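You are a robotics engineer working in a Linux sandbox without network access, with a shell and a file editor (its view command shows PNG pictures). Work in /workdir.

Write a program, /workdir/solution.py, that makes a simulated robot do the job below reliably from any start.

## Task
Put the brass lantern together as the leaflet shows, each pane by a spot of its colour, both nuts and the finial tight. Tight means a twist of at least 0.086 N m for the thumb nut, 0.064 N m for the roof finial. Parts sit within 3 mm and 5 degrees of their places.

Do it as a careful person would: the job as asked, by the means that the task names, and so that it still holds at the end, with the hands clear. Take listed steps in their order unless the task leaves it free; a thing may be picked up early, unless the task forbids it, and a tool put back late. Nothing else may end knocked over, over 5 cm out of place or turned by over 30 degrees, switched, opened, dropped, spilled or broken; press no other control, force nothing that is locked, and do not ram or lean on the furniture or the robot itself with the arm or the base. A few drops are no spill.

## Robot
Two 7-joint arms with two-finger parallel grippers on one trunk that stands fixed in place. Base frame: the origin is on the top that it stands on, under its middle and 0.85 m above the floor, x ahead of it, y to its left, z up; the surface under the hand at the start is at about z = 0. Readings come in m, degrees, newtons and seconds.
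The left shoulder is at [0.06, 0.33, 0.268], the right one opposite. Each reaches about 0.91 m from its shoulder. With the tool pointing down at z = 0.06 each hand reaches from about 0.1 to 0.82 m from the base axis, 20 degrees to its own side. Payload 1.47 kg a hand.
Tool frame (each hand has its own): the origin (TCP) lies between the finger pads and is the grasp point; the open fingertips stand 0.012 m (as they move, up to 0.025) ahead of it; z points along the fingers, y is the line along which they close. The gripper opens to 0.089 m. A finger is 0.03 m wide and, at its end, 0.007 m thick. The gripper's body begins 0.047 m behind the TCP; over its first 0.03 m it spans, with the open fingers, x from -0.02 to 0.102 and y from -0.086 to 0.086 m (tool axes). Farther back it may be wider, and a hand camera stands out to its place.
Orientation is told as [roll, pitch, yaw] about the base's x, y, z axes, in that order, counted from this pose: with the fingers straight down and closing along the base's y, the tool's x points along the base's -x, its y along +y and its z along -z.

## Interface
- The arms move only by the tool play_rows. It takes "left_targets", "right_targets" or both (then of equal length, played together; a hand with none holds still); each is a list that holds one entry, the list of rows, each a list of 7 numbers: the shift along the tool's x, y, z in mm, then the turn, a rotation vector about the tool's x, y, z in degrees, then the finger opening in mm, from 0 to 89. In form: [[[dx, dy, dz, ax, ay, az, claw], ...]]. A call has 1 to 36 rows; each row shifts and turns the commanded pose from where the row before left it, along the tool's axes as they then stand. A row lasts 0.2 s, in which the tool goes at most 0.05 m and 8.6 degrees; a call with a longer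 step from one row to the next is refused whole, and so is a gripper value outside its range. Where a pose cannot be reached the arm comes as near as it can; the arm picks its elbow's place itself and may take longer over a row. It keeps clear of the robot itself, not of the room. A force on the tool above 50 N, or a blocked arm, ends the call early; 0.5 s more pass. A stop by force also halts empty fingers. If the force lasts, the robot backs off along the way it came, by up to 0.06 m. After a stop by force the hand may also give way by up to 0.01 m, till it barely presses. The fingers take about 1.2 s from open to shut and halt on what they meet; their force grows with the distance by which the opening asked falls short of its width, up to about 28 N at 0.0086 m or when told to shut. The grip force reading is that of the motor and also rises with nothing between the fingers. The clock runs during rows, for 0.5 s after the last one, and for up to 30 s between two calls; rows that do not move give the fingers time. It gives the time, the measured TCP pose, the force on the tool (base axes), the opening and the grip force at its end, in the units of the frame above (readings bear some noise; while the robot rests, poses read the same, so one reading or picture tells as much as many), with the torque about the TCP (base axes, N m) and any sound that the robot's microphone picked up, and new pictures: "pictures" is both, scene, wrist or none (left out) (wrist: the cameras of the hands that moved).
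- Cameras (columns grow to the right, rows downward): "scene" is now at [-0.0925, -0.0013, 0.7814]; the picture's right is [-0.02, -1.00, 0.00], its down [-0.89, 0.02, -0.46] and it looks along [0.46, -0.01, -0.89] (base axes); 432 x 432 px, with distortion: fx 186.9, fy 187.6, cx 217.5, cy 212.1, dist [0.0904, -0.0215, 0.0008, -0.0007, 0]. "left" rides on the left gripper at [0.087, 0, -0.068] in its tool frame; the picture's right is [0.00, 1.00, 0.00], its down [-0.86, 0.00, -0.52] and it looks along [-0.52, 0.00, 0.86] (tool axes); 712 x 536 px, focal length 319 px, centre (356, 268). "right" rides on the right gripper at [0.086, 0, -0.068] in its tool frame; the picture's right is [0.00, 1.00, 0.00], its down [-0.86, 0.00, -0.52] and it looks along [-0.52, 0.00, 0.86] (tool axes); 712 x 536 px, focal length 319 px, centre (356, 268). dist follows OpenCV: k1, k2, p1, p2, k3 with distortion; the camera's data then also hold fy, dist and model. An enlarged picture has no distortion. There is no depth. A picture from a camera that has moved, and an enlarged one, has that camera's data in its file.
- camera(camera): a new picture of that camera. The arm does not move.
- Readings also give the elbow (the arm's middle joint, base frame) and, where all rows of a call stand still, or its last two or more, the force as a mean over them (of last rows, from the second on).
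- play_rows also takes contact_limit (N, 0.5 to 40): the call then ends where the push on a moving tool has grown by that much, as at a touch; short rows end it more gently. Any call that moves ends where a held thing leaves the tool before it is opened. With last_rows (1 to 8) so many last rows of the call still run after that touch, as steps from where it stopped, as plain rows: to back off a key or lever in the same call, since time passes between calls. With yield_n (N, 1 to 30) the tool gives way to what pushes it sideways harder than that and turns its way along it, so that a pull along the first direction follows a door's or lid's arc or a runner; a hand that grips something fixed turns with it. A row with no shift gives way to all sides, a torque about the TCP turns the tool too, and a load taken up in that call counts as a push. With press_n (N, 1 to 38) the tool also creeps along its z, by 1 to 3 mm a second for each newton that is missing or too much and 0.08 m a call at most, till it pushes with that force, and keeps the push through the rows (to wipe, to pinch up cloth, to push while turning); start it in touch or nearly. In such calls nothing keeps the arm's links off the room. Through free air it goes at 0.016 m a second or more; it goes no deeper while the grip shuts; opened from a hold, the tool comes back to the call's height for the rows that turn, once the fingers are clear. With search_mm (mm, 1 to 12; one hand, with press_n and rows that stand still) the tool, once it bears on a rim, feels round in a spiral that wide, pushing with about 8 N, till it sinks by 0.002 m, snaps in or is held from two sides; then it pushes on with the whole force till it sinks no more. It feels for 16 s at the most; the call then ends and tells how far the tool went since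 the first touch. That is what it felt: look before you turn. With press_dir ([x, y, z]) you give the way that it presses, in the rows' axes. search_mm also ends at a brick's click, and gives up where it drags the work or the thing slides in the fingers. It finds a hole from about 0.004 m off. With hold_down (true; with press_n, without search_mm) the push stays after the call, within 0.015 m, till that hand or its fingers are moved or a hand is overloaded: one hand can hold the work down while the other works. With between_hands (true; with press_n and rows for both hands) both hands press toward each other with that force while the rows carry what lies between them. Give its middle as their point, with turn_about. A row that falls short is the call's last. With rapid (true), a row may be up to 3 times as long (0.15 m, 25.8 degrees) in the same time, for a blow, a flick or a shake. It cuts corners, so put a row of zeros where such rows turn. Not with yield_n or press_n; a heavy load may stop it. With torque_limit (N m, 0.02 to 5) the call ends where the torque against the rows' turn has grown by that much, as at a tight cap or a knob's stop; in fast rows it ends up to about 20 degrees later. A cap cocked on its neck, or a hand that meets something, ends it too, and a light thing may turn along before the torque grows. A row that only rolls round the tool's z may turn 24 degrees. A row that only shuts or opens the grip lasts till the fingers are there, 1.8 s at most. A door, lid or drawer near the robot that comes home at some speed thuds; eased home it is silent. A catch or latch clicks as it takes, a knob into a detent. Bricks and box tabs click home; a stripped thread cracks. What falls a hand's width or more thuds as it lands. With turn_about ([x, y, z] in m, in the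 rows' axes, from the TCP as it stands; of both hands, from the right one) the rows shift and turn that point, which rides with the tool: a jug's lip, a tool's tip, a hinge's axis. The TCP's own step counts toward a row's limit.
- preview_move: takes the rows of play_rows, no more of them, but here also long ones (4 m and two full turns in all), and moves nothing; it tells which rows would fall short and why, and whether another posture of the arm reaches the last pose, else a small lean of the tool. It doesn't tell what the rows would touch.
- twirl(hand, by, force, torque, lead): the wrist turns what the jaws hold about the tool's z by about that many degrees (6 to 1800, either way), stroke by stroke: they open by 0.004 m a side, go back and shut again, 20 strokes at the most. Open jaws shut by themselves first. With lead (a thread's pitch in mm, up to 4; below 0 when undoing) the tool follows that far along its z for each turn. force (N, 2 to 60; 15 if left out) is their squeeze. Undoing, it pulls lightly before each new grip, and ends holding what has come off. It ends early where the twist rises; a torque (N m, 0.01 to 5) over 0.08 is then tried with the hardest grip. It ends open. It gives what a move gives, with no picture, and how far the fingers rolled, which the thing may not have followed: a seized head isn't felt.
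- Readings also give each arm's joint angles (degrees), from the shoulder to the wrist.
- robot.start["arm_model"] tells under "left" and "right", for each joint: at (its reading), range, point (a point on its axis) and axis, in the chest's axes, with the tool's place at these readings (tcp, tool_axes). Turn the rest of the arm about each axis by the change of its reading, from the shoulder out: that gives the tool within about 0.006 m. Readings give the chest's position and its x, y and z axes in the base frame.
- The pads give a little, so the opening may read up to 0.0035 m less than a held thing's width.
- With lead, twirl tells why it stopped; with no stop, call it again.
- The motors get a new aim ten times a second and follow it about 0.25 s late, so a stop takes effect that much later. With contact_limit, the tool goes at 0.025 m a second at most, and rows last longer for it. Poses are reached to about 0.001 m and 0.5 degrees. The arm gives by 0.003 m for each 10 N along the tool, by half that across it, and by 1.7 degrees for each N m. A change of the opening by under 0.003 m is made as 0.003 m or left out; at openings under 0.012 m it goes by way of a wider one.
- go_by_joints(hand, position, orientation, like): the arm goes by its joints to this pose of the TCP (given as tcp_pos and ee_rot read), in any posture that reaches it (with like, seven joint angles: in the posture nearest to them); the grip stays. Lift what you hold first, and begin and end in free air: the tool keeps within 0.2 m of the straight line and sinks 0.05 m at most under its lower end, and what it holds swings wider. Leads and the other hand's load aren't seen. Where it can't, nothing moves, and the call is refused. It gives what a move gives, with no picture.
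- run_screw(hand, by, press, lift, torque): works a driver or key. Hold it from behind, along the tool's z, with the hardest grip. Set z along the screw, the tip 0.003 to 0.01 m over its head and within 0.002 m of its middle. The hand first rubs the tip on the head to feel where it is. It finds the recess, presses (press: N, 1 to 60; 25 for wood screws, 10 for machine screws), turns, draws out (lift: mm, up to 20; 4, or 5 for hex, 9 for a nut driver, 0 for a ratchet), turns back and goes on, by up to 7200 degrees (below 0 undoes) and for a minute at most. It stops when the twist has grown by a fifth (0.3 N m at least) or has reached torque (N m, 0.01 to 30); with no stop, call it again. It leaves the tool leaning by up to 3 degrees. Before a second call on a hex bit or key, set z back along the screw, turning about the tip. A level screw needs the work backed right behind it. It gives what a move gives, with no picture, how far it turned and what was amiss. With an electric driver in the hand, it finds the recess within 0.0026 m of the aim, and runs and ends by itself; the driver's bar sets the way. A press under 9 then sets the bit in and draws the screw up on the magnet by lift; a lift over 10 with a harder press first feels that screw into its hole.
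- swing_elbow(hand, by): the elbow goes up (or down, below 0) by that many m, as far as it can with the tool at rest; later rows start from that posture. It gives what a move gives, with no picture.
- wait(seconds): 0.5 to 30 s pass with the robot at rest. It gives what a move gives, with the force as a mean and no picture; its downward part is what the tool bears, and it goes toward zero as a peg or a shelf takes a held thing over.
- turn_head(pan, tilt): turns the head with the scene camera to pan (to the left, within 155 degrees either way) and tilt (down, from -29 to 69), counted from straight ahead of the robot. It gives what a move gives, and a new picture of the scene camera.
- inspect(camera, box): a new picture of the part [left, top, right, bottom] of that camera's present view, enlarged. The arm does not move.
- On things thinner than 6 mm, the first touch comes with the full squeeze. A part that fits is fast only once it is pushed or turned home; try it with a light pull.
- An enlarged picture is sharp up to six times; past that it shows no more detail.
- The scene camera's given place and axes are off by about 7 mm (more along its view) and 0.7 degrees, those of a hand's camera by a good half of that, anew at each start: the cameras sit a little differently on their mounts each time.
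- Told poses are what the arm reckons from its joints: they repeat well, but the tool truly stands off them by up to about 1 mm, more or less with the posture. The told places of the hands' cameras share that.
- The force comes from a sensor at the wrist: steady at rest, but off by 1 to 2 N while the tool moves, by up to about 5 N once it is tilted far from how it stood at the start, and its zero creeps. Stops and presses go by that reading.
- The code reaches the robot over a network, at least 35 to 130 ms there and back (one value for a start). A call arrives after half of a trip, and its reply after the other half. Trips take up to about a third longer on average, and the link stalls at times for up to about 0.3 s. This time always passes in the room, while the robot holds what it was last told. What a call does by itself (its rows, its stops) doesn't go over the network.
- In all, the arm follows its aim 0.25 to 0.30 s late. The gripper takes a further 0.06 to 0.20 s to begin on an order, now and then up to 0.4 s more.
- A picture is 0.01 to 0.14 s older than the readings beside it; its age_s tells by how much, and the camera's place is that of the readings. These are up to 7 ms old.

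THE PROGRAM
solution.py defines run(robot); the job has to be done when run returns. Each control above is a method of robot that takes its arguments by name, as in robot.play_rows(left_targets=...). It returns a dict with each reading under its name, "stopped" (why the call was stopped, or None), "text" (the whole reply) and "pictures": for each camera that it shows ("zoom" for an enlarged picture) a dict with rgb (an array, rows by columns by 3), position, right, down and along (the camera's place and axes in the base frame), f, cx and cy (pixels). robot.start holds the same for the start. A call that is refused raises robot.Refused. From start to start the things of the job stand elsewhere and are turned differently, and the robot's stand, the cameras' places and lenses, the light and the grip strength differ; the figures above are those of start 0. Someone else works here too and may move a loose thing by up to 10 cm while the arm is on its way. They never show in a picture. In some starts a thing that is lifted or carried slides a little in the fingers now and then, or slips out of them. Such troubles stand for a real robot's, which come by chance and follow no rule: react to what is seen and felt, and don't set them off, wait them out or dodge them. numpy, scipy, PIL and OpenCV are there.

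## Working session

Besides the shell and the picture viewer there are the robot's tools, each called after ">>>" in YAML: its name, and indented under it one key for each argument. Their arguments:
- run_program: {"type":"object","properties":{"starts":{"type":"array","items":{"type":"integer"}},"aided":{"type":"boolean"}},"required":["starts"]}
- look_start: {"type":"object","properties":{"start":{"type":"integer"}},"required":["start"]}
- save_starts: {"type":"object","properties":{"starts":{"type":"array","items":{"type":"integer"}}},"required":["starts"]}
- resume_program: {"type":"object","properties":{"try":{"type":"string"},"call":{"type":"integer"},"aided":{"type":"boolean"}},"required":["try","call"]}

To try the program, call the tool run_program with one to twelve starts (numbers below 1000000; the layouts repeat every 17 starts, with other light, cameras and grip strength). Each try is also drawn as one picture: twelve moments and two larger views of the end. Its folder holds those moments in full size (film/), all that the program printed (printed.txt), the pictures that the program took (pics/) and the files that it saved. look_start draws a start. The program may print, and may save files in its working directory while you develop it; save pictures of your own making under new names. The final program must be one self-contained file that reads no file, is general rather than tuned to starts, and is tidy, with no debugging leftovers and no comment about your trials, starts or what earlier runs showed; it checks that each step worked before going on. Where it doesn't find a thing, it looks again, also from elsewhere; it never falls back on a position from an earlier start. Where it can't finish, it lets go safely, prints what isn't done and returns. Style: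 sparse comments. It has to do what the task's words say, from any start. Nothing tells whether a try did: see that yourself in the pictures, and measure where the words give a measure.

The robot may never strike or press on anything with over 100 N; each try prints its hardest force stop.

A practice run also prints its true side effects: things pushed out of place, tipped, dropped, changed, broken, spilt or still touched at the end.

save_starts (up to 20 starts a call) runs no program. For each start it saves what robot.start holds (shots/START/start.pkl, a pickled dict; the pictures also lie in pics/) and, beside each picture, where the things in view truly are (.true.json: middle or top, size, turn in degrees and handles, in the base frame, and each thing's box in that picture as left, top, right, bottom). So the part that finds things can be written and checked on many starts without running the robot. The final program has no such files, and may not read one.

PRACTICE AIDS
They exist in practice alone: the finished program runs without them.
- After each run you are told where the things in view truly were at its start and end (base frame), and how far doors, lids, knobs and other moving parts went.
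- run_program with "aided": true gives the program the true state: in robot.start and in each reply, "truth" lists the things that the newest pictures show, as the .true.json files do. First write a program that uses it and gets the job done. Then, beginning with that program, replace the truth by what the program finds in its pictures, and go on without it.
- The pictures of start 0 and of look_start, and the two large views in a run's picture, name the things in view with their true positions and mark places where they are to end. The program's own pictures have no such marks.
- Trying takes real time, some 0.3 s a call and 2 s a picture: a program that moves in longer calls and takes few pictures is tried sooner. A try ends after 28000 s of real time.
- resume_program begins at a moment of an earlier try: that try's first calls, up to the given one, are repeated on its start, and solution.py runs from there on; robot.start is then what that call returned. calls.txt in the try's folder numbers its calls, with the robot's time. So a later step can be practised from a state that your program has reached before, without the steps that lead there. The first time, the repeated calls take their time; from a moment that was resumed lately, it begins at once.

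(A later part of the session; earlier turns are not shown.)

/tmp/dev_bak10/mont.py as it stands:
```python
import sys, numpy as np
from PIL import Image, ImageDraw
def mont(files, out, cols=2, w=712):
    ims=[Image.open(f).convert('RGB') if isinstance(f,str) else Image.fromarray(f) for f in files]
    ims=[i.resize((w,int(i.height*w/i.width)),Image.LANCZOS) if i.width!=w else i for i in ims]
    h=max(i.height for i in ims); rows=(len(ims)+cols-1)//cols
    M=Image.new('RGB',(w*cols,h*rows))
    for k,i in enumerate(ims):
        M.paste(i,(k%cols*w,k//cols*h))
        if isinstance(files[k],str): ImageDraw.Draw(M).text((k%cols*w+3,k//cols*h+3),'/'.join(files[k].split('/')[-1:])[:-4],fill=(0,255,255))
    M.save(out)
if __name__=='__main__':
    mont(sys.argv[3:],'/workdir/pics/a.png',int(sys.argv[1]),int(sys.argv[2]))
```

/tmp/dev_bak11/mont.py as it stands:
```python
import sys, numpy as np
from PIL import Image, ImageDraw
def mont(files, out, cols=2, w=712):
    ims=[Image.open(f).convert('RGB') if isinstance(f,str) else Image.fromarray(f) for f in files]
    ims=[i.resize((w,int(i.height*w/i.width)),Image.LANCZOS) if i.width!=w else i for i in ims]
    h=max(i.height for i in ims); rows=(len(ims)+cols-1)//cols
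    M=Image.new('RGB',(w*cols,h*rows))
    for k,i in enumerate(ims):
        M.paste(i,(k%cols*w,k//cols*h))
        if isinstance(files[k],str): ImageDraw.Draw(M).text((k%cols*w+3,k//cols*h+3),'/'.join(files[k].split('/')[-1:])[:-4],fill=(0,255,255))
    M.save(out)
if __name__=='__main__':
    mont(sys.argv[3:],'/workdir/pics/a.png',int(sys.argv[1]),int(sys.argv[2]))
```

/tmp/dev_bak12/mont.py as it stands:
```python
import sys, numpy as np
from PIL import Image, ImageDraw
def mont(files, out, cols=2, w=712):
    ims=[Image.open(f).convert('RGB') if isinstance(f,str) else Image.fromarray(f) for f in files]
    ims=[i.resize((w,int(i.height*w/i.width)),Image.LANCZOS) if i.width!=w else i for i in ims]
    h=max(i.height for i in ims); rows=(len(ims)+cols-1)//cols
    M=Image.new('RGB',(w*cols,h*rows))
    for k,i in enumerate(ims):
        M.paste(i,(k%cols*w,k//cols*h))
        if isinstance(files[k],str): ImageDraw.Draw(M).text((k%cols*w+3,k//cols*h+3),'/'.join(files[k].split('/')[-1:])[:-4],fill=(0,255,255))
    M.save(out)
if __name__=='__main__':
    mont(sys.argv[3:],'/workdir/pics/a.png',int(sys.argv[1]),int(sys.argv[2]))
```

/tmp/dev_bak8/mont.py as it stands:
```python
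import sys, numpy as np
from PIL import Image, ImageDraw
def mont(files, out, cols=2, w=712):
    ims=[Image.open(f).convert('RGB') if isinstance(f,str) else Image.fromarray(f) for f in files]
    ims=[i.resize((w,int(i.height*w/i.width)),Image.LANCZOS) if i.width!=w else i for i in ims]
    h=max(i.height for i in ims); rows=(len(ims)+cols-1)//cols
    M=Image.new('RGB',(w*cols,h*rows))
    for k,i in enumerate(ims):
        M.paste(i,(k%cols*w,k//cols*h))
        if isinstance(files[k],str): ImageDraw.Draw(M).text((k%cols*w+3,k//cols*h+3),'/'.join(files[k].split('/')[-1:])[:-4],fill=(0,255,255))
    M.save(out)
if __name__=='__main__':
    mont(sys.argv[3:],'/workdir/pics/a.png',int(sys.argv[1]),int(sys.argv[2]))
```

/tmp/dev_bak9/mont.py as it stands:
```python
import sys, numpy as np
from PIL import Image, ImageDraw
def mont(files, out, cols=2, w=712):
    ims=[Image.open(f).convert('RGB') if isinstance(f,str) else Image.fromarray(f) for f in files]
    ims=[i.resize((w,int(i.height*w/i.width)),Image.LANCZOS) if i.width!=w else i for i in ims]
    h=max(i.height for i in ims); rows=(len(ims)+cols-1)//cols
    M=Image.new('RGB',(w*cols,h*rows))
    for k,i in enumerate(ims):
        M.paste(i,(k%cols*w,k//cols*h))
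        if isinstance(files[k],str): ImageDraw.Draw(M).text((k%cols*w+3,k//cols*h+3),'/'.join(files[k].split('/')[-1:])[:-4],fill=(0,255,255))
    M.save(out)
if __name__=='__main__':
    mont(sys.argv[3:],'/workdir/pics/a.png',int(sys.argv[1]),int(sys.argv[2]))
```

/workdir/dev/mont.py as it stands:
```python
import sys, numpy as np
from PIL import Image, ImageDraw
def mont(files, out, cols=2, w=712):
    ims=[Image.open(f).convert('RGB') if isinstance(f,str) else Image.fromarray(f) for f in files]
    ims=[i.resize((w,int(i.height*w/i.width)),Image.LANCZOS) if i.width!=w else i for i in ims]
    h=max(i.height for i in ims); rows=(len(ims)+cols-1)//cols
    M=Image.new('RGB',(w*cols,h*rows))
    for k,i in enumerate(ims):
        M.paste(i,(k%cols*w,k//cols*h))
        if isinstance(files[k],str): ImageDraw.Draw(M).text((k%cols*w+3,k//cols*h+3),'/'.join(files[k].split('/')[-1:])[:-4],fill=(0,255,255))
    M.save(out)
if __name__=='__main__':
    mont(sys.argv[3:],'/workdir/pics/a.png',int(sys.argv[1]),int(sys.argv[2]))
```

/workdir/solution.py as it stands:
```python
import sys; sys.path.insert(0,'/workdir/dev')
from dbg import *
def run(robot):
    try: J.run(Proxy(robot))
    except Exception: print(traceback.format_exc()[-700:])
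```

>>> run_program:
  starts: [121,122,123,124,125,126,127,128,129,130,131,132]

```text
start 121: the program ran to its end; ended at 2412 s after 936 calls; force stops 0; side effects: none; picture: runs/057_start121/film.png
truly, at the start (base frame, m): lantern base middle [0.292, 0.015, 0.075], turned -90.0 degrees; candle cup middle [0.212, 0.14, 0.024], turned -90.0 degrees; short candle middle [0.325, 0.379, 0.037], turned -147.0 degrees; lantern column middle [0.207, 0.345, 0.05], turned -90.0 degrees; lantern column middle [0.207, 0.3, 0.05], turned -90.0 degrees; lantern column middle [0.207, 0.255, 0.05], turned -90.0 degrees; lantern column middle [0.257, 0.345, 0.05], turned -90.0 degrees; lantern column middle [0.257, 0.3, 0.05], turned -90.0 degrees; lantern column middle [0.257, 0.255, 0.05], turned -90.0 degrees; slotted crown middle [0.332, 0.19, 0.024], turned -90.0 degrees; red pane middle [0.198, -0.195, 0.059], turned -90.0 degrees; green pane middle [0.238, -0.12, 0.059], turned -90.0 degrees; blue pane middle [0.278, -0.195, 0.059], turned -90.0 degrees; red pane middle [0.278, -0.12, 0.059], turned -90.0 degrees; green pane middle [0.238, -0.195, 0.059], turned -90.0 degrees; blue pane middle [0.198, -0.12, 0.059], turned -90.0 degrees
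truly, at the end (base frame, m): lantern base middle [0.292, 0.015, 0.075], turned -91.0 degrees; candle cup middle [0.293, 0.014, 0.04], turned -106.0 degrees; short candle middle [0.294, 0.014, 0.057], turned -110.0 degrees; lantern column middle [0.292, -0.051, 0.065], turned 158.0 degrees; lantern column middle [0.349, -0.019, 0.065], turned 139.0 degrees; lantern column middle [0.293, 0.082, 0.065], turned -144.0 degrees; lantern column middle [0.35, 0.047, 0.065], turned 70.0 degrees; lantern column middle [0.236, 0.049, 0.065], turned -112.0 degrees; lantern column middle [0.235, -0.018, 0.065], turned -140.0 degrees; slotted crown middle [0.292, 0.015, 0.107], turned -90.0 degrees; green pane middle [0.264, -0.034, 0.075], turned -30.0 degrees; blue pane middle [0.264, 0.065, 0.075], turned -150.0 degrees; red pane middle [0.236, 0.016, 0.075], turned -91.0 degrees; blue pane middle [0.321, -0.034, 0.075], turned -151.0 degrees; lantern roof middle [0.293, 0.016, 0.148], turned -91.0 degrees; thumb nut middle [0.292, -0.051, 0.138], turned -164.0 degrees
231 setback: the part slipped out of the fingers
753 setback: the finial is not where it was
809 setback: the part slipped out of the fingers
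936 the lantern is together

start 122: the program ran to its end; ended at 1976 s after 726 calls; force stops 0; side effects: none; picture: runs/057_start122/film.png
truly, at the start (base frame, m): lantern base middle [0.292, 0.065, 0.075], turned -90.0 degrees; candle cup middle [0.16, 0.195, 0.019], turned -152.0 degrees; short candle middle [0.217, 0.468, 0.011], turned 180.0 degrees; lantern column middle [0.207, 0.395, 0.05], turned -90.0 degrees; lantern column middle [0.207, 0.35, 0.05], turned -90.0 degrees; lantern column middle [0.207, 0.305, 0.05], turned -90.0 degrees; lantern column middle [0.257, 0.395, 0.05], turned -90.0 degrees; lantern column middle [0.257, 0.35, 0.05], turned -90.0 degrees; lantern column middle [0.257, 0.305, 0.05], turned -90.0 degrees; slotted crown middle [0.332, 0.24, 0.024], turned -90.0 degrees; red pane middle [0.198, -0.145, 0.059], turned -90.0 degrees; green pane middle [0.238, -0.07, 0.059], turned -90.0 degrees; blue pane middle [0.278, -0.145, 0.059], turned -90.0 degrees; red pane middle [0.278, -0.07, 0.059], turned -90.0 degrees; green pane middle [0.238, -0.145, 0.059], turned -90.0 degrees; blue pane middle [0.198, -0.07, 0.059], turned -90.0 degrees
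truly, at the end (base frame, m): lantern base middle [0.292, 0.065, 0.075], turned -90.0 degrees; short candle middle [0.292, 0.066, 0.057], turned -3.0 degrees; lantern column middle [0.349, 0.032, 0.065], turned 98.0 degrees; lantern column middle [0.292, 0.131, 0.065], turned 174.0 degrees; lantern column middle [0.291, 0.0, 0.065], turned -128.0 degrees; lantern column middle [0.235, 0.032, 0.065], turned -159.0 degrees; lantern column middle [0.349, 0.098, 0.065], turned 67.0 degrees; lantern column middle [0.234, 0.098, 0.065], turned -136.0 degrees; slotted crown middle [0.292, 0.065, 0.107], turned -30.0 degrees; green pane middle [0.264, 0.016, 0.075], turned -30.0 degrees; red pane middle [0.235, 0.066, 0.075], turned 90.0 degrees; lantern roof middle [0.292, 0.066, 0.148], turned -90.0 degrees; thumb nut middle [0.292, 0.131, 0.138], turned -28.0 degrees; thumb nut middle [0.292, -0.001, 0.138], turned -24.0 degrees; roof finial middle [0.292, 0.066, 0.198], turned -176.0 degrees
726 the lantern is together

start 123: the program ran to its end; ended at 2424 s after 905 calls; force stops 0; side effects: none; picture: runs/057_start123/film.png
truly, at the start (base frame, m): lantern base middle [0.292, 0.015, 0.075], turned -90.0 degrees; candle cup middle [0.159, 0.267, 0.018], turned -148.0 degrees; short candle middle [0.216, 0.211, 0.037], turned 39.0 degrees; lantern column middle [0.207, 0.345, 0.05], turned -90.0 degrees; lantern column middle [0.207, 0.3, 0.05], turned -90.0 degrees; lantern column middle [0.207, 0.255, 0.05], turned -90.0 degrees; lantern column middle [0.257, 0.345, 0.05], turned -90.0 degrees; lantern column middle [0.257, 0.3, 0.05], turned -90.0 degrees; lantern column middle [0.257, 0.255, 0.05], turned -90.0 degrees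; slotted crown middle [0.332, 0.19, 0.024], turned -90.0 degrees; red pane middle [0.198, -0.195, 0.059], turned -90.0 degrees; green pane middle [0.238, -0.12, 0.059], turned -90.0 degrees; blue pane middle [0.278, -0.195, 0.059], turned -90.0 degrees; red pane middle [0.278, -0.12, 0.059], turned -90.0 degrees; green pane middle [0.238, -0.195, 0.059], turned -90.0 degrees; blue pane middle [0.198, -0.12, 0.059], turned -90.0 degrees
truly, at the end (base frame, m): lantern base middle [0.292, 0.015, 0.075], turned -90.0 degrees; short candle middle [0.293, 0.014, 0.057], turned 135.0 degrees; lantern column middle [0.235, -0.018, 0.065], turned 98.0 degrees; lantern column middle [0.235, 0.048, 0.065], turned 48.0 degrees; lantern column middle [0.292, 0.082, 0.065], turned -157.0 degrees; lantern column middle [0.35, 0.048, 0.065], turned 82.0 degrees; lantern column middle [0.349, -0.018, 0.065], turned 173.0 degrees; slotted crown middle [0.293, 0.015, 0.107], turned -90.0 degrees; green pane middle [0.264, -0.034, 0.075], turned -30.0 degrees; blue pane middle [0.263, 0.065, 0.075], turned 30.0 degrees; red pane middle [0.235, 0.016, 0.075], turned -90.0 degrees; green pane middle [0.322, 0.065, 0.075], turned -30.0 degrees; lantern roof middle [0.292, 0.016, 0.148], turned -90.0 degrees; thumb nut middle [0.292, 0.081, 0.138], turned 0.0 degrees; thumb nut middle [0.292, -0.051, 0.138], turned 89.0 degrees; roof finial middle [0.292, 0.016, 0.198], turned -67.0 degrees
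761 setback: the part slipped out of the fingers
905 the lantern is together

start 124: the program ran to its end; ended at 2054 s after 767 calls; force stops 0; side effects: none; picture: runs/057_start124/film.png
truly, at the start (base frame, m): lantern base middle [0.292, 0.015, 0.075], turned -90.0 degrees; candle cup middle [0.212, 0.14, 0.024], turned -90.0 degrees; short candle middle [0.291, 0.314, 0.037], turned -169.0 degrees; lantern column middle [0.207, 0.345, 0.05], turned -90.0 degrees; lantern column middle [0.207, 0.3, 0.05], turned -90.0 degrees; lantern column middle [0.207, 0.255, 0.05], turned -90.0 degrees; lantern column middle [0.257, 0.345, 0.05], turned -90.0 degrees; lantern column middle [0.257, 0.3, 0.05], turned -90.0 degrees; lantern column middle [0.257, 0.255, 0.05], turned -90.0 degrees; slotted crown middle [0.332, 0.19, 0.024], turned -90.0 degrees; red pane middle [0.198, -0.195, 0.059], turned -90.0 degrees; green pane middle [0.238, -0.12, 0.059], turned -90.0 degrees; blue pane middle [0.278, -0.195, 0.059], turned -90.0 degrees; red pane middle [0.278, -0.12, 0.059], turned -90.0 degrees; green pane middle [0.238, -0.195, 0.059], turned -90.0 degrees; blue pane middle [0.198, -0.12, 0.059], turned -90.0 degrees
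truly, at the end (base frame, m): lantern base middle [0.292, 0.016, 0.075], turned -90.0 degrees; candle cup middle [0.292, 0.015, 0.04], turned 144.0 degrees; short candle middle [0.291, 0.014, 0.057], turned -98.0 degrees; lantern column middle [0.292, -0.05, 0.065], turned -155.0 degrees; lantern column middle [0.349, -0.017, 0.065], turned 153.0 degrees; lantern column middle [0.291, 0.082, 0.065], turned -124.0 degrees; lantern column middle [0.349, 0.049, 0.065], turned 60.0 degrees; lantern column middle [0.234, 0.048, 0.065], turned -131.0 degrees; lantern column middle [0.234, -0.017, 0.065], turned -124.0 degrees; slotted crown middle [0.292, 0.016, 0.107], turned -90.0 degrees; green pane middle [0.263, -0.034, 0.075], turned -29.0 degrees; blue pane middle [0.263, 0.064, 0.075], turned 30.0 degrees; red pane middle [0.235, 0.016, 0.075], turned -90.0 degrees; green pane middle [0.321, 0.064, 0.075], turned -29.0 degrees; lantern roof middle [0.29, 0.015, 0.148], turned -90.0 degrees; thumb nut middle [0.292, -0.05, 0.138], turned -55.0 degrees
702 setback: the part slipped out of the fingers
767 the lantern is together

start 125: the program ran to its end; ended at 2007 s after 727 calls; force stops 0; side effects: none; picture: runs/057_start125/film.png
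truly, at the start (base frame, m): lantern base middle [0.292, 0.015, 0.075], turned -90.0 degrees; candle cup middle [0.404, -0.05, 0.024], turned -50.0 degrees; short candle middle [0.203, 0.422, 0.011], turned 0.0 degrees; lantern column middle [0.207, 0.345, 0.05], turned -90.0 degrees; lantern column middle [0.207, 0.3, 0.05], turned -90.0 degrees; lantern column middle [0.207, 0.255, 0.05], turned -90.0 degrees; lantern column middle [0.257, 0.345, 0.05], turned -90.0 degrees; lantern column middle [0.257, 0.3, 0.05], turned -90.0 degrees; lantern column middle [0.257, 0.255, 0.05], turned -90.0 degrees; slotted crown middle [0.332, 0.19, 0.024], turned -90.0 degrees; red pane middle [0.198, -0.195, 0.059], turned -90.0 degrees; green pane middle [0.238, -0.12, 0.059], turned -90.0 degrees; blue pane middle [0.278, -0.195, 0.059], turned -90.0 degrees; red pane middle [0.278, -0.12, 0.059], turned -90.0 degrees; green pane middle [0.238, -0.195, 0.059], turned -90.0 degrees; blue pane middle [0.198, -0.12, 0.059], turned -90.0 degrees
truly, at the end (base frame, m): lantern base middle [0.292, 0.015, 0.075], turned -90.0 degrees; candle cup middle [0.292, 0.014, 0.04], turned 125.0 degrees; short candle middle [0.292, 0.013, 0.057], turned 19.0 degrees; lantern column middle [0.291, -0.051, 0.065], turned -152.0 degrees; lantern column middle [0.349, -0.019, 0.065], turned 143.0 degrees; lantern column middle [0.292, 0.081, 0.065], turned -132.0 degrees; lantern column middle [0.349, 0.048, 0.065], turned 67.0 degrees; lantern column middle [0.234, 0.048, 0.065], turned -132.0 degrees; lantern column middle [0.234, -0.018, 0.065], turned -145.0 degrees; slotted crown middle [0.292, 0.014, 0.107], turned -90.0 degrees; green pane middle [0.262, -0.036, 0.075],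 turned -30.0 degrees; blue pane middle [0.264, 0.063, 0.075], turned 30.0 degrees; red pane middle [0.235, 0.015, 0.075], turned -90.0 degrees; lantern roof middle [0.292, 0.015, 0.148], turned 89.0 degrees; thumb nut middle [0.292, 0.081, 0.138], turned -93.0 degrees; thumb nut middle [0.292, -0.051, 0.138], turned 82.0 degrees
727 the lantern is together

start 126: the program ran to its end; ended at 2101 s after 796 calls; force stops 0; side effects: none; picture: runs/057_start126/film.png
truly, at the start (base frame, m): lantern base middle [0.406, 0.01, 0.075], turned -90.0 degrees; candle cup middle [0.271, -0.025, 0.024], turned -130.0 degrees; short candle middle [0.31, 0.311, 0.037], turned 43.0 degrees; lantern column middle [0.202, 0.35, 0.05], turned -90.0 degrees; lantern column middle [0.203, 0.305, 0.05], turned -90.0 degrees; lantern column middle [0.203, 0.26, 0.05], turned -90.0 degrees; lantern column middle [0.252, 0.35, 0.05], turned -90.0 degrees; lantern column middle [0.253, 0.305, 0.05], turned -90.0 degrees; lantern column middle [0.253, 0.26, 0.05], turned -90.0 degrees; slotted crown middle [0.328, 0.195, 0.024], turned -90.0 degrees; red pane middle [0.195, -0.19, 0.059], turned -90.0 degrees; green pane middle [0.235, -0.115, 0.059], turned -90.0 degrees; blue pane middle [0.275, -0.19, 0.059], turned -90.0 degrees; red pane middle [0.275, -0.115, 0.059], turned -90.0 degrees; green pane middle [0.235, -0.19, 0.059], turned -90.0 degrees; blue pane middle [0.195, -0.115, 0.059], turned -90.0 degrees
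truly, at the end (base frame, m): lantern base middle [0.29, 0.011, 0.075], turned -90.0 degrees; candle cup middle [0.29, 0.011, 0.04], turned -128.0 degrees; short candle middle [0.29, 0.011, 0.057], turned 89.0 degrees; lantern column middle [0.347, 0.043, 0.065], turned 67.0 degrees; lantern column middle [0.233, 0.044, 0.065], turned -140.0 degrees; lantern column middle [0.233, -0.023, 0.065], turned 21.0 degrees; slotted crown middle [0.291, 0.011, 0.107], turned -91.0 degrees; green pane middle [0.262, -0.038, 0.075], turned -30.0 degrees; red pane middle [0.233, 0.011, 0.075], turned -90.0 degrees; green pane middle [0.319, 0.062, 0.075], turned -30.0 degrees; lantern roof middle [0.289, 0.011, 0.148], turned 90.0 degrees; thumb nut middle [0.29, -0.055, 0.138], turned -31.0 degrees; thumb nut middle [0.29, 0.077, 0.138], turned 89.0 degrees; roof finial middle [0.289, 0.011, 0.198], turned 32.0 degrees
90 setback: the fingers missed the cup
796 the lantern is together

start 127: the program ran to its end; ended at 2049 s after 793 calls; force stops 0; side effects: none; picture: runs/057_start127/film.png
truly, at the start (base frame, m): lantern base middle [0.374, 0.007, 0.075], turned 170.0 degrees; candle cup middle [0.212, 0.14, 0.024], turned -90.0 degrees; short candle middle [0.336, 0.371, 0.037], turned -80.0 degrees; lantern column middle [0.207, 0.345, 0.05], turned -90.0 degrees; lantern column middle [0.207, 0.3, 0.05], turned -90.0 degrees; lantern column middle [0.207, 0.255, 0.05], turned -90.0 degrees; lantern column middle [0.257, 0.345, 0.05], turned -90.0 degrees; lantern column middle [0.257, 0.3, 0.05], turned -90.0 degrees; lantern column middle [0.257, 0.255, 0.05], turned -90.0 degrees; slotted crown middle [0.332, 0.19, 0.024],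 turned -90.0 degrees; red pane middle [0.198, -0.195, 0.059], turned -90.0 degrees; green pane middle [0.238, -0.12, 0.059], turned -90.0 degrees; blue pane middle [0.278, -0.195, 0.059], turned -90.0 degrees; red pane middle [0.278, -0.12, 0.059], turned -90.0 degrees; green pane middle [0.238, -0.195, 0.059], turned -90.0 degrees; blue pane middle [0.198, -0.12, 0.059], turned -90.0 degrees
truly, at the end (base frame, m): lantern base middle [0.292, 0.008, 0.075], turned 170.0 degrees; short candle middle [0.291, 0.008, 0.057], turned -43.0 degrees; slotted crown middle [0.293, 0.007, 0.107], turned -70.0 degrees; green pane middle [0.248, 0.044, 0.075], turned 50.0 degrees; blue pane middle [0.238, -0.012, 0.075], turned -70.0 degrees; lantern roof middle [0.293, 0.008, 0.148], turned 170.0 degrees; thumb nut middle [0.227, 0.019, 0.138], turned 24.0 degrees; roof finial middle [0.293, 0.008, 0.198], turned -25.0 degrees
163 setback: the part slipped out of the fingers
655 setback: the nut is not where it was
793 the lantern is together

start 128: the program ran to its end; ended at 2113 s after 787 calls; force stops 0; side effects: none; picture: runs/057_start128/film.png
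truly, at the start (base frame, m): lantern base middle [0.224, 0.023, 0.075], turned -176.0 degrees; candle cup middle [0.443, -0.136, 0.016], turned 96.0 degrees; short candle middle [0.212, 0.2, 0.037], turned -90.0 degrees; lantern column middle [0.207, 0.345, 0.05], turned -90.0 degrees; lantern column middle [0.207, 0.3, 0.05], turned -90.0 degrees; lantern column middle [0.207, 0.255, 0.05], turned -90.0 degrees; lantern column middle [0.257, 0.345, 0.05], turned -90.0 degrees; lantern column middle [0.257, 0.3, 0.05], turned -90.0 degrees; lantern column middle [0.257, 0.255, 0.05], turned -90.0 degrees; slotted crown middle [0.332, 0.19, 0.024], turned -90.0 degrees; red pane middle [0.198, -0.195, 0.059], turned -90.0 degrees; green pane middle [0.238, -0.12, 0.059], turned -90.0 degrees; blue pane middle [0.278, -0.195, 0.059], turned -90.0 degrees; red pane middle [0.278, -0.12, 0.059], turned -90.0 degrees; green pane middle [0.238, -0.195, 0.059], turned -90.0 degrees; blue pane middle [0.198, -0.12, 0.059], turned -90.0 degrees
truly, at the end (base frame, m): lantern base middle [0.294, 0.007, 0.075], turned -176.0 degrees; candle cup middle [0.294, 0.007, 0.04], turned -169.0 degrees; short candle middle [0.293, 0.008, 0.057], turned 138.0 degrees; lantern column middle [0.36, 0.011, 0.065], turned 136.0 degrees; lantern column middle [0.228, 0.002, 0.065], turned -168.0 degrees; lantern column middle [0.257, 0.062, 0.065], turned -170.0 degrees; lantern column middle [0.323, 0.066, 0.065], turned -163.0 degrees; lantern column middle [0.265, -0.053, 0.065], turned 35.0 degrees; lantern column middle [0.332, -0.048, 0.065], turned 175.0 degrees; slotted crown middle [0.294, 0.006, 0.107], turned -116.0 degrees; green pane middle [0.244, 0.032, 0.075],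 turned -116.0 degrees; blue pane middle [0.247, -0.027, 0.075], turned -56.0 degrees; red pane middle [0.292, 0.063, 0.075], turned -176.0 degrees; blue pane middle [0.342, 0.037, 0.075], turned -56.0 degrees; lantern roof middle [0.294, 0.006, 0.148], turned 4.0 degrees; thumb nut middle [0.228, 0.002, 0.138], turned -12.0 degrees
702 setback: the finial is not where it was
787 the lantern is together

start 129: the program ran to its end; ended at 1992 s after 735 calls; force stops 0; side effects: none; picture: runs/057_start129/film.png
truly, at the start (base frame, m): lantern base middle [0.233, 0.006, 0.075], turned -14.0 degrees; candle cup middle [0.212, 0.14, 0.024], turned -90.0 degrees; short candle middle [0.212, 0.2, 0.037], turned -90.0 degrees; lantern column middle [0.207, 0.345, 0.05], turned -90.0 degrees; lantern column middle [0.207, 0.3, 0.05], turned -90.0 degrees; lantern column middle [0.207, 0.255, 0.05], turned -90.0 degrees; lantern column middle [0.257, 0.345, 0.05], turned -90.0 degrees; lantern column middle [0.257, 0.3, 0.05], turned -90.0 degrees; lantern column middle [0.257, 0.255, 0.05], turned -90.0 degrees; slotted crown middle [0.332, 0.19, 0.024], turned -90.0 degrees; red pane middle [0.198, -0.195, 0.059], turned -90.0 degrees; green pane middle [0.238, -0.12, 0.059], turned -90.0 degrees; blue pane middle [0.278, -0.195, 0.059], turned -90.0 degrees; red pane middle [0.278, -0.12, 0.059], turned -90.0 degrees; green pane middle [0.238, -0.195, 0.059], turned -90.0 degrees; blue pane middle [0.198, -0.12, 0.059], turned -90.0 degrees
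truly, at the end (base frame, m): lantern base middle [0.326, -0.018, 0.075], turned 5.0 degrees; lantern column middle [0.26, -0.023, 0.065], turned -151.0 degrees; lantern column middle [0.288, 0.037, 0.065], turned 165.0 degrees; lantern column middle [0.298, -0.078, 0.065], turned 13.0 degrees; lantern column middle [0.363, -0.073, 0.065], turned 162.0 degrees; slotted crown middle [0.325, -0.019, 0.107], turned -176.0 degrees; green pane middle [0.274, 0.006, 0.075], turned 65.0 degrees; blue pane middle [0.279, -0.05, 0.075], turned -56.0 degrees; red pane middle [0.322, 0.038, 0.075], turned -175.0 degrees; lantern roof middle [0.325, -0.019, 0.148], turned -176.0 degrees; thumb nut middle [0.26, -0.023, 0.138], turned -104.0 degrees; thumb nut middle [0.391, -0.013, 0.138], turned 175.0 degrees; roof finial middle [0.325, -0.019, 0.198], turned 54.0 degrees
97 setback: the part slipped out of the fingers
735 the lantern is together

start 130: the program ran to its end; ended at 1615 s after 797 calls; force stops 0; side effects: none; picture: runs/057_start130/film.png
truly, at the start (base frame, m): lantern base middle [0.428, -0.003, 0.073], turned -111.0 degrees; candle cup middle [0.263, 0.058, 0.024], turned -9.0 degrees; short candle middle [0.32, 0.363, 0.037], turned -19.0 degrees; lantern column middle [0.207, 0.345, 0.05], turned -90.0 degrees; lantern column middle [0.207, 0.3, 0.05], turned -90.0 degrees; lantern column middle [0.207, 0.255, 0.05], turned -90.0 degrees; lantern column middle [0.257, 0.345, 0.05], turned -90.0 degrees; lantern column middle [0.257, 0.3, 0.05], turned -90.0 degrees; lantern column middle [0.257, 0.255, 0.05], turned -90.0 degrees; slotted crown middle [0.332, 0.19, 0.024], turned -90.0 degrees; red pane middle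 [0.198, -0.195, 0.059], turned -90.0 degrees; green pane middle [0.238, -0.12, 0.059], turned -90.0 degrees; blue pane middle [0.278, -0.195, 0.059], turned -90.0 degrees; red pane middle [0.278, -0.12, 0.059], turned -90.0 degrees; green pane middle [0.238, -0.195, 0.059], turned -90.0 degrees; blue pane middle [0.198, -0.12, 0.059], turned -90.0 degrees
truly, at the end (base frame, m): lantern base middle [0.293, 0.008, 0.075], turned -161.0 degrees; candle cup middle [0.292, 0.009, 0.04], turned 180.0 degrees; short candle middle [0.292, 0.009, 0.057], turned 46.0 degrees; lantern column middle [0.306, 0.074, 0.066], turned -48.0 degrees; lantern column middle [0.343, -0.035, 0.066], turned 177.0 degrees; lantern column middle [0.231, -0.014, 0.066], turned -154.0 degrees; lantern column middle [0.244, 0.051, 0.066], turned -175.0 degrees; lantern column middle [0.28, -0.057, 0.066], turned 37.0 degrees; lantern column middle [0.347, 0.298, 0.023], turned -156.0 degrees; slotted crown middle [0.333, 0.19, 0.024], turned -90.0 degrees; red pane middle [0.2, -0.195, 0.059], turned -90.0 degrees; green pane middle [0.238, -0.12, 0.059], turned -90.0 degrees; blue pane middle [0.279, -0.195, 0.059], turned -90.0 degrees; red pane middle [0.276, -0.12, 0.059], turned -90.0 degrees; green pane middle [0.239, -0.195, 0.059], turned -90.0 degrees; blue pane middle [0.2, -0.12, 0.059], turned -90.0 degrees
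148 setback: the arm fell short
252 setback: the part slipped out of the fingers
408 setback: the hand met something above the column
463 setback: the hand met something above the column
514 setback: the hand met something above the column
548 setback: the hand met something above the column
591 setback: the hand met something above the column
690 setback: the part slipped out of the fingers
726 setback: there is no way to take the column
760 setback: there is no way to take the column
794 setback: there is no way to take the column
797 not done: column, crown, red pane, green pane, blue pane, blue pane, green pane, red pane, roof, nut, nut, fin

start 131: the program ran to its end; ended at 2004 s after 735 calls; force stops 0; side effects: none; picture: runs/057_start131/film.png
truly, at the start (base frame, m): lantern base middle [0.404, -0.09, 0.075], turned -172.0 degrees; candle cup middle [0.23, -0.131, 0.024], turned -44.0 degrees; short candle middle [0.316, 0.213, 0.037], turned 175.0 degrees; lantern column middle [0.207, 0.245, 0.05], turned -90.0 degrees; lantern column middle [0.207, 0.2, 0.05], turned -90.0 degrees; lantern column middle [0.207, 0.155, 0.05], turned -90.0 degrees; lantern column middle [0.257, 0.245, 0.05], turned -90.0 degrees; lantern column middle [0.257, 0.2, 0.05], turned -90.0 degrees; lantern column middle [0.257, 0.155, 0.05], turned -90.0 degrees; slotted crown middle [0.332, 0.09, 0.024], turned -90.0 degrees; red pane middle [0.198, -0.295, 0.059], turned -90.0 degrees; green pane middle [0.238, -0.22, 0.059], turned -90.0 degrees; blue pane middle [0.278, -0.295, 0.059], turned -90.0 degrees; red pane middle [0.278, -0.22, 0.059], turned -90.0 degrees; green pane middle [0.238, -0.295, 0.059], turned -90.0 degrees; blue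 pane middle [0.198, -0.22, 0.059], turned -90.0 degrees
truly, at the end (base frame, m): lantern base middle [0.293, -0.088, 0.075], turned -170.0 degrees; lantern column middle [0.228, -0.099, 0.065], turned 31.0 degrees; lantern column middle [0.251, -0.037, 0.065], turned 96.0 degrees; slotted crown middle [0.293, -0.088, 0.107], turned -171.0 degrees; green pane middle [0.24, -0.067, 0.075], turned -111.0 degrees; blue pane middle [0.249, -0.125, 0.075], turned 129.0 degrees; lantern roof middle [0.294, -0.088, 0.148], turned 10.0 degrees; thumb nut middle [0.358, -0.077, 0.138], turned 61.0 degrees; thumb nut middle [0.227, -0.099, 0.138], turned -87.0 degrees; roof finial middle [0.294, -0.088, 0.198], turned -24.0 degrees
735 the lantern is together

start 132: the program ran to its end; ended at 2667 s after 1130 calls; force stops 0; side effects: none; picture: runs/057_start132/film.png
truly, at the start (base frame, m): lantern base middle [0.229, -0.11, 0.075], turned -2.0 degrees; candle cup middle [0.407, -0.124, 0.024], turned -78.0 degrees; short candle middle [0.306, 0.32, 0.011], turned -180.0 degrees; lantern column middle [0.207, 0.245, 0.05], turned -90.0 degrees; lantern column middle [0.207, 0.2, 0.05], turned -90.0 degrees; lantern column middle [0.207, 0.155, 0.05], turned -90.0 degrees; lantern column middle [0.257, 0.245, 0.05], turned -90.0 degrees; lantern column middle [0.257, 0.2, 0.05], turned -90.0 degrees; lantern column middle [0.257, 0.155, 0.05], turned -90.0 degrees; slotted crown middle [0.332, 0.09, 0.024], turned -90.0 degrees; red pane middle [0.198, -0.295, 0.059], turned -90.0 degrees; green pane middle [0.238, -0.22, 0.059], turned -90.0 degrees; blue pane middle [0.278, -0.295, 0.059], turned -90.0 degrees; red pane middle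 [0.278, -0.22, 0.059], turned -90.0 degrees; green pane middle [0.238, -0.295, 0.059], turned -90.0 degrees; blue pane middle [0.198, -0.22, 0.059], turned -90.0 degrees
truly, at the end (base frame, m): lantern base middle [0.294, -0.093, 0.075], turned -12.0 degrees; candle cup middle [0.293, -0.094, 0.04], turned -162.0 degrees; short candle middle [0.293, -0.093, 0.057], turned -92.0 degrees; slotted crown middle [0.294, -0.093, 0.107], turned -133.0 degrees; green pane middle [0.251, -0.055, 0.075], turned -132.0 degrees; blue pane middle [0.24, -0.111, 0.075], turned -72.0 degrees; lantern roof middle [0.296, -0.092, 0.148], turned 168.0 degrees; thumb nut middle [0.359, -0.107, 0.138], turned -104.0 degrees; thumb nut middle [0.23, -0.079, 0.138], turned 19.0 degrees; roof finial middle [0.295, -0.092, 0.198], turned -97.0 degrees
144 setback: there is no room for the base
498 setback: the part slipped out of the fingers
565 setback: the part slipped out of the fingers
644 setback: the part slipped out of the fingers
850 setback: the part slipped out of the fingers
1046 setback: the part slipped out of the fingers
1130 the lantern is together
```

```bash
cd /workdir; cp /tmp/solution_056.py solution.py; grep -v "^S[0-9]" runs/057_start130/log.txt | awk -F'[/ ]' '($1>=100 && $1<=260)' | cut -c1-260
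```

```text
102/219 fitted base [-0.1 -1.6 0.2] 0.7072 0 #3
105/225 grip base 0.0059 [0.7 0.2 -0.6 0.0 -0.1 -0.3] 
108/230 hold base [0.1 0.0 4.7 0.7 0.0 7.9] 0.06963 0.0056 #4
110/233 lowered [1.2 0.3 -39.4] 39.35 [5.9 1.9 -9.9] 
112/234 lowered [0.9 -0.4 -39.8] 39.75 [5.5 1.7 -9.3] 
114/236 lowered [0.9 -0.1 -40.2] 40.15 [5.6 2.0 -9.7] 
116/238 lowered [0.5 0.2 -41.3] 41.25 [5.4 1.8 -9.5] 
118/240 lowered [0.6 0.2 -41.4] 41.35 [5.6 2.0 -10.0] 
121/242 hold base [0.1 0.0 5.6 -0.1 0.2 -6.8] 0.07693 0.0056 #5
123/245 lowered [0.2 0.3 -38.0] 37.95 [5.9 1.1 -7.7] 
125/247 lowered [0.3 -0.0 -38.5] 38.45 [4.6 0.5 -6.5] 
127/248 lowered [0.1 0.1 -39.3] 39.25 [5.2 0.8 -7.1] 
129/250 lowered [-0.1 0.2 -39.8] 39.75 [5.4 1.0 -7.2] 
131/252 lowered [0.4 -0.6 -39.8] 39.75 [5.2 0.8 -6.6] 
134/254 hold base [1.2 0.1 4.4 0.5 -0.5 -7.2] 0.07012 0.0059 #6
136/257 lowered [0.5 1.8 -37.2] 37.15 [4.2 0.1 -5.8] 
138/260 lowered [-0.1 0.8 -37.8] 37.75 [4.6 0.2 -6.3] 
140/261 lowered [-0.5 0.3 -38.5] 38.45 [4.7 0.4 -6.5] 
142/263 lowered [0.4 0.6 -38.5] 38.45 [4.8 0.4 -6.5] 
144/265 lowered [-0.2 0.9 -39.1] 39.05 [5.0 0.4 -6.9] 
147/267 hold base [-0.6 -0.4 -1.1 -0.0 -0.8 -8.5] 0.08268 0.0056 #7
148/269 short [("right joints allow a turn about the tool's z of", [320.0, -70.0])] [44.5 -20.6 8.6 146.7 3.7 53.3 -108.7] [0.2669 -0.0520 0.1738] [0.2678 -0.0540 0.1665] [-6.6 -1.6 7.3] 
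148 setback: the arm fell short 
149/272   stop play_rows stopped in row 11 (right hand): the held thing left the tool; the commanded pose is now the measured one 
179/321 lantern moved [0.3493 -0.0171 0.0117] 10.89 
179/321 search [] 
179/321 plan base right [0.2925 0.0079 0.0120] 
185/334 fitted base [-0.4089 -0.5430 0.5165] 0.7047 0 #8
188/339 grip base 0.0059 [-0.3 0.3 0.3 0.2 -0.1 0.0] 
191/343 hold base [0.2 0.3 -0.0 1.6 0.2 0.7] 0.6816 0.0065 #9
193/348 lowered [-0.0300 -0.2346 -0.0715] 0.06525 [-0.2000 0.0000 0.5000] 
196/351 lantern base [0.2928 0.0091 0.0126] d [0.6 1.0 0.6 0.1 -0.0 -0.2] 0.6919 #10
196/351 plan seat cup right -110 -40.37 cost 2.051 tilt 0.0001146 
201/362 sight cup [0.2042 0.1305 0.0242] d [0.0012 -0.0005 0.0002] tilt 0.7428 0.8034 0.8777 #11
204/367 grip cup 0.0341 [-0.1 0.0 -0.3 -0.2 0.1 -0.1] 
209/378 hold cup [0.3 -0.1 0.4 0.2 -0.0 -0.0] 0.598 0.0341 #12
211/379 lantern base [0.2929 0.0085 0.0125] d [-0.0 -0.5 -0.1 0.0 -0.0 -0.0] 0.6983 #13
213/382 lowered [0.1109 0.6014 0.0286] -0.02494 [-0.1000 -0.2000 0.9000] 
215/385 plan seat candle left -42.78 19.64 cost 3.322 tilt 10 
227/414 sight candle [0.3205 0.3645 0.0406] d [0.0008 -0.0006 -0.0002] tilt 0.4901 0.7776 0.3742 #14
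230/419 grip candle 0.0217 [-0.1 0.7 0.2 0.1 -0.0 0.1] 
236/433 hold candle [-1.6 0.6 1.5 -0.0 -0.2 0.1] 0.6168 0.0217 #15
238/434 lantern base [0.2933 0.0102 0.0125] d [0.9 1.4 0.0 0.0 0.0 -0.2] 0.6188 #16
240/439 lowered [0.5338 0.4910 0.5828] -0.4781 [0.1000 -0.3000 0.4000] 
242/441 plan seat column left 147.3 109.5 cost 3.603 tilt 16 
247/455 sight column [0.2576 0.2569 0.0496] d [0.0007 -0.0004 -0.0007] tilt 0.08793 0.6977 0.8325 #17
250/460 grip column 0.0143 [-0.3 0.3 0.6 -0.1 -0.2 0.0] 
252/463   stop play_rows stopped in row 5 (left hand): the held thing left the tool; the commanded pose is now the measured one 
252 setback: the part slipped out of the fingers 
```

```bash
cd /workdir; grep -v "^S[0-9]" runs/057_start130/log.txt | awk -F'[/ ]' '($1>=260)' | grep -v " hold \| lantern base\| grip \|lowered" | cut -c1-300
```

```text
274/500 search [('column', ([0.246, 0.213, 0.02], 90, -113))] 
274/500 plan seat column right 147.2 -85.53 cost 4.614 tilt 16 
280/525 sight column [0.2585 0.3006 0.0496] d [0.0016 -0.0019 -0.0005] tilt 0.2465 0.8072 0.8235 #18
295/553 plan seat column left 179.4 94.68 cost 4.598 tilt 16 
307/583 sight column [0.2572 0.3468 0.0496] d [0.0008 -0.0004 0.0001] tilt 0.05555 0.6826 0.7035 #21
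324/611 plan seat column left 151.3 94.43 cost 4.996 tilt 25 
329/628 sight column [0.2077 0.2569 0.0495] d [0.0008 -0.0003 -0.0008] tilt 0.1257 0.8154 0.8438 #24
345/656 plan seat column left 157.2 64.32 cost 6.067 tilt 25 
351/675 sight column [0.2072 0.3017 0.0495] d [0.0005 -0.0006 -0.0006] tilt 0.178 0.8016 0.8418 #27
366/702 plan seat column left -166.8 -115.7 cost 5.865 tilt 25 
373/720 sight column [0.2072 0.3462 0.0495] d [0.0004 -0.0015 -0.0002] tilt 0.1532 0.8397 0.8517 #30
391/750 sight column [0.2462 0.2132 0.0197] d [0.0006 0.0006 -0.0000] tilt 90.66 0.7155 0.8371 #33
393/754 sight column [0.2459 0.2127 0.0191] d [-0.0002 -0.0005 -0.0006] tilt 89.83 0.6982 0.8481 #34
393/754 plan move column right None [-0.3138 0.1362 -0.9397] [0.1705 0.1323 0.0195] [0.8660 0.5000 0.0000] 23.08 
406/796 sight column [0.2461 0.2121 0.0197] d [0.0001 -0.0006 0.0006] tilt 90.07 0.7335 0.8471 #35
408 setback: the hand met something above the column ([0.2413, 0.2152, 0.0403], [-1.0, -0.5, 0.5], [0.17, -0.19, -0.07], [59.7, 35.0, 6.9, 102.3, 22.5, 45.6, -108.0])
437/848 search [] 
447/870 sight column [0.2460 0.2132 0.0198] d [-0.0001 0.0011 0.0000] tilt 90.8 0.7164 0.8403 #36
457/890 sight column [0.2458 0.2120 0.0186] d [-0.0002 -0.0011 -0.0012] tilt 89.98 0.7066 0.8438 #37
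457/890 plan move column right None [-0.3152 0.1329 -0.9397] [0.1655 0.1510 0.0195] [1.0 -0.0 0.0] 29.42 
461/914 sight column [0.2458 0.2118 0.0186] d [-0.0000 -0.0003 0.0001] tilt 89.8 0.7131 0.7502 #38
463 setback: the hand met something above the column ([0.2414, 0.2149, 0.04], [-1.1, -2.0, 2.5], [0.22, -0.26, -0.11], [60.5, 34.8, 5.9, 102.5, 23.4, 45.6, 71.5])
493/970 search [] 
496/977 sight column [0.2464 0.2117 0.0196] d [0.0006 -0.0001 0.0010] tilt 90.4 0.7872 0.8423 #39
499/983 sight column [0.2461 0.2112 0.0190] d [-0.0003 -0.0005 -0.0006] tilt 89.86 0.7724 0.8506 #40
499/983 plan move column left None [-0.3145 0.1345 -0.9397] [0.1655 0.1510 0.0195] [1.0 -0.0 0.0] 36.62 
512/1025 sight column [0.2462 0.2117 0.0194] d [0.0001 0.0004 0.0003] tilt 89.68 0.7338 0.78 #41
514 setback: the hand met something above the column ([0.2412, 0.2137, 0.0393], [0.2, 0.7, 0.8], [-0.04, -0.02, 0.03], [29.9, -9.8, 0.9, 162.5, 3.3, 47.3, 5.6])
535/1062 search [] 
539/1075 sight column [0.2465 0.2119 0.0197] d [0.0003 0.0002 0.0003] tilt 90.56 0.7697 0.8456 #42
542/1079 sight column [0.2461 0.2113 0.0190] d [-0.0004 -0.0006 -0.0007] tilt 89.85 0.7614 0.8483 #43
542/1079 plan move column right None [-0.3145 0.1345 -0.9397] [0.1705 0.1323 0.0195] [0.8660 0.5000 0.0000] 47.38 
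546/1107 sight column [0.2460 0.2112 0.0190] d [-0.0000 -0.0001 0.0001] tilt 89.81 0.7861 0.8711 #44
548 setback: the hand met something above the column ([0.2413, 0.2136, 0.0399], [-1.0, -1.0, 0.6], [0.14, -0.26, -0.11], [58.4, 34.7, 8.2, 103.2, 22.3, 44.7, -108.3])
578/1162 search [] 
582/1173 sight column [0.2466 0.2116 0.0197] d [0.0006 0.0004 0.0007] tilt 90.56 0.776 0.8409 #45
585/1178 sight column [0.2460 0.2113 0.0191] d [-0.0007 -0.0004 -0.0006] tilt 89.79 0.7719 0.8437 #46
585/1178 plan move column right None [-0.3139 0.1359 -0.9397] [0.1655 0.1510 0.0195] [1.0 -0.0 0.0] 54.31 
589/1200 sight column [0.2460 0.2113 0.0190] d [0.0001 0.0000 -0.0001] tilt 89.69 0.7636 0.7551 #47
591 setback: the hand met something above the column ([0.242, 0.2153, 0.0394], [-1.5, -1.0, 1.3], [0.15, -0.2, -0.07], [59.6, 34.9, 7.0, 102.7, 22.7, 44.9, 71.5])
620/1254 search [] 
624/1265 sight column [0.2464 0.2114 0.0197] d [0.0004 0.0001 0.0007] tilt 90.54 0.7772 0.8496 #48
627/1270 sight column [0.2462 0.2111 0.0193] d [-0.0002 -0.0003 -0.0004] tilt 89.91 0.7698 0.8487 #49
627/1270 plan move column left None [-0.3148 0.1336 -0.9397] [0.1655 0.1510 0.0195] [1.0 -0.0 0.0] 60.22 
640/1308 sight column [0.2462 0.2116 0.0195] d [0.0001 0.0005 0.0002] tilt 89.76 0.7428 0.7732 #50
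655/1336 sight column [0.2034 0.1522 0.0185] d [0.0004 0.0012 -0.0010] tilt 90.99 0.78 0.8345 #52
657/1339 sight column [0.2033 0.1522 0.0186] d [-0.0001 0.0000 0.0002] tilt 90.23 0.7794 0.8185 #53
657/1339 plan move column left None [-0.5034 -0.0036 -0.8640] [0.3330 0.3785 0.0195] [-0.0 -1.0 0.0] 51.35 
661/1364 sight column [0.2033 0.1521 0.0191] d [-0.0000 -0.0001 0.0005] tilt 90 0.7796 0.6838 #54
678/1395 sight column [0.3342 0.3406 0.0198] d [0.0012 -0.0004 0.0003] tilt 90.8 0.8203 0.8493 #56
680/1398 sight column [0.3340 0.3413 0.0191] d [-0.0002 0.0007 -0.0007] tilt 89.93 0.791 0.8328 #57
680/1398 plan move column left 35 [-0.0016 0.5726 -0.8198] [0.3330 0.3410 0.0120] [0.0 0.0 1.0] 7.293 
685/1414 sight column [0.3341 0.3413 0.0192] d [0.0001 -0.0000 0.0001] tilt 90.1 0.753 0.4386 #58
690/1422   stop play_rows stopped in row 6 (left hand): the held thing left the tool; the commanded pose is now the measured one 
690 setback: the part slipped out of the fingers 
713/1458 search [('column', ([0.347, 0.3, 0.024], 84, 111))] 
724/1482 sight column [0.3474 0.2996 0.0235] d [0.0002 -0.0001 -0.0001] tilt 83.55 0.7562 0.8469 #59
726/1486 sight column [0.3469 0.2996 0.0238] d [-0.0005 0.0000 0.0002] tilt 82.96 0.7533 0.8168 #60
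726 setback: there is no way to take the column ([0.3338, 0.3223, 0.1968], [-0.2, 0.4, -0.4], [0.0, -0.03, 0.0], [24.2, -27.3, 2.3, 151.0, -30.9, 75.4, -50.7])
747/1518 search [] 
758/1540 sight column [0.3474 0.2992 0.0236] d [0.0005 -0.0004 -0.0001] tilt 83.45 0.7641 0.8546 #61
760/1544 sight column [0.3470 0.2994 0.0235] d [-0.0004 0.0001 -0.0002] tilt 83.07 0.7097 0.8095 #62
760 setback: there is no way to take the column ([0.3338, 0.3223, 0.1968], [-0.2, 0.4, -0.4], [0.0, -0.03, 0.0], [24.2, -27.3, 2.3, 151.0, -30.9, 75.4, -50.7])
782/1585 search [] 
792/1604 sight column [0.3470 0.2995 0.0236] d [0.0001 0.0001 0.0001] tilt 83.5 0.7775 0.8486 #63
794/1607 sight column [0.3470 0.2996 0.0237] d [-0.0001 0.0001 0.0001] tilt 83.04 0.7529 0.8229 #64
794 setback: there is no way to take the column ([0.3338, 0.3223, 0.1968], [-0.2, 0.4, -0.4], [0.0, -0.03, 0.0], [24.2, -27.3, 2.3, 151.0, -30.9, 75.4, -50.7])
797 not done: column, crown, red pane, green pane, blue pane, blue pane, green pane, red pane, roof, nut, nut, finial 
```

```bash
cd /workdir/dev; python mont.py 4 400 ../runs/057_start130/o0{03,04,05,07,33,34,35,41,50,58,59,60}.jpg
```

```text
(no output)
```

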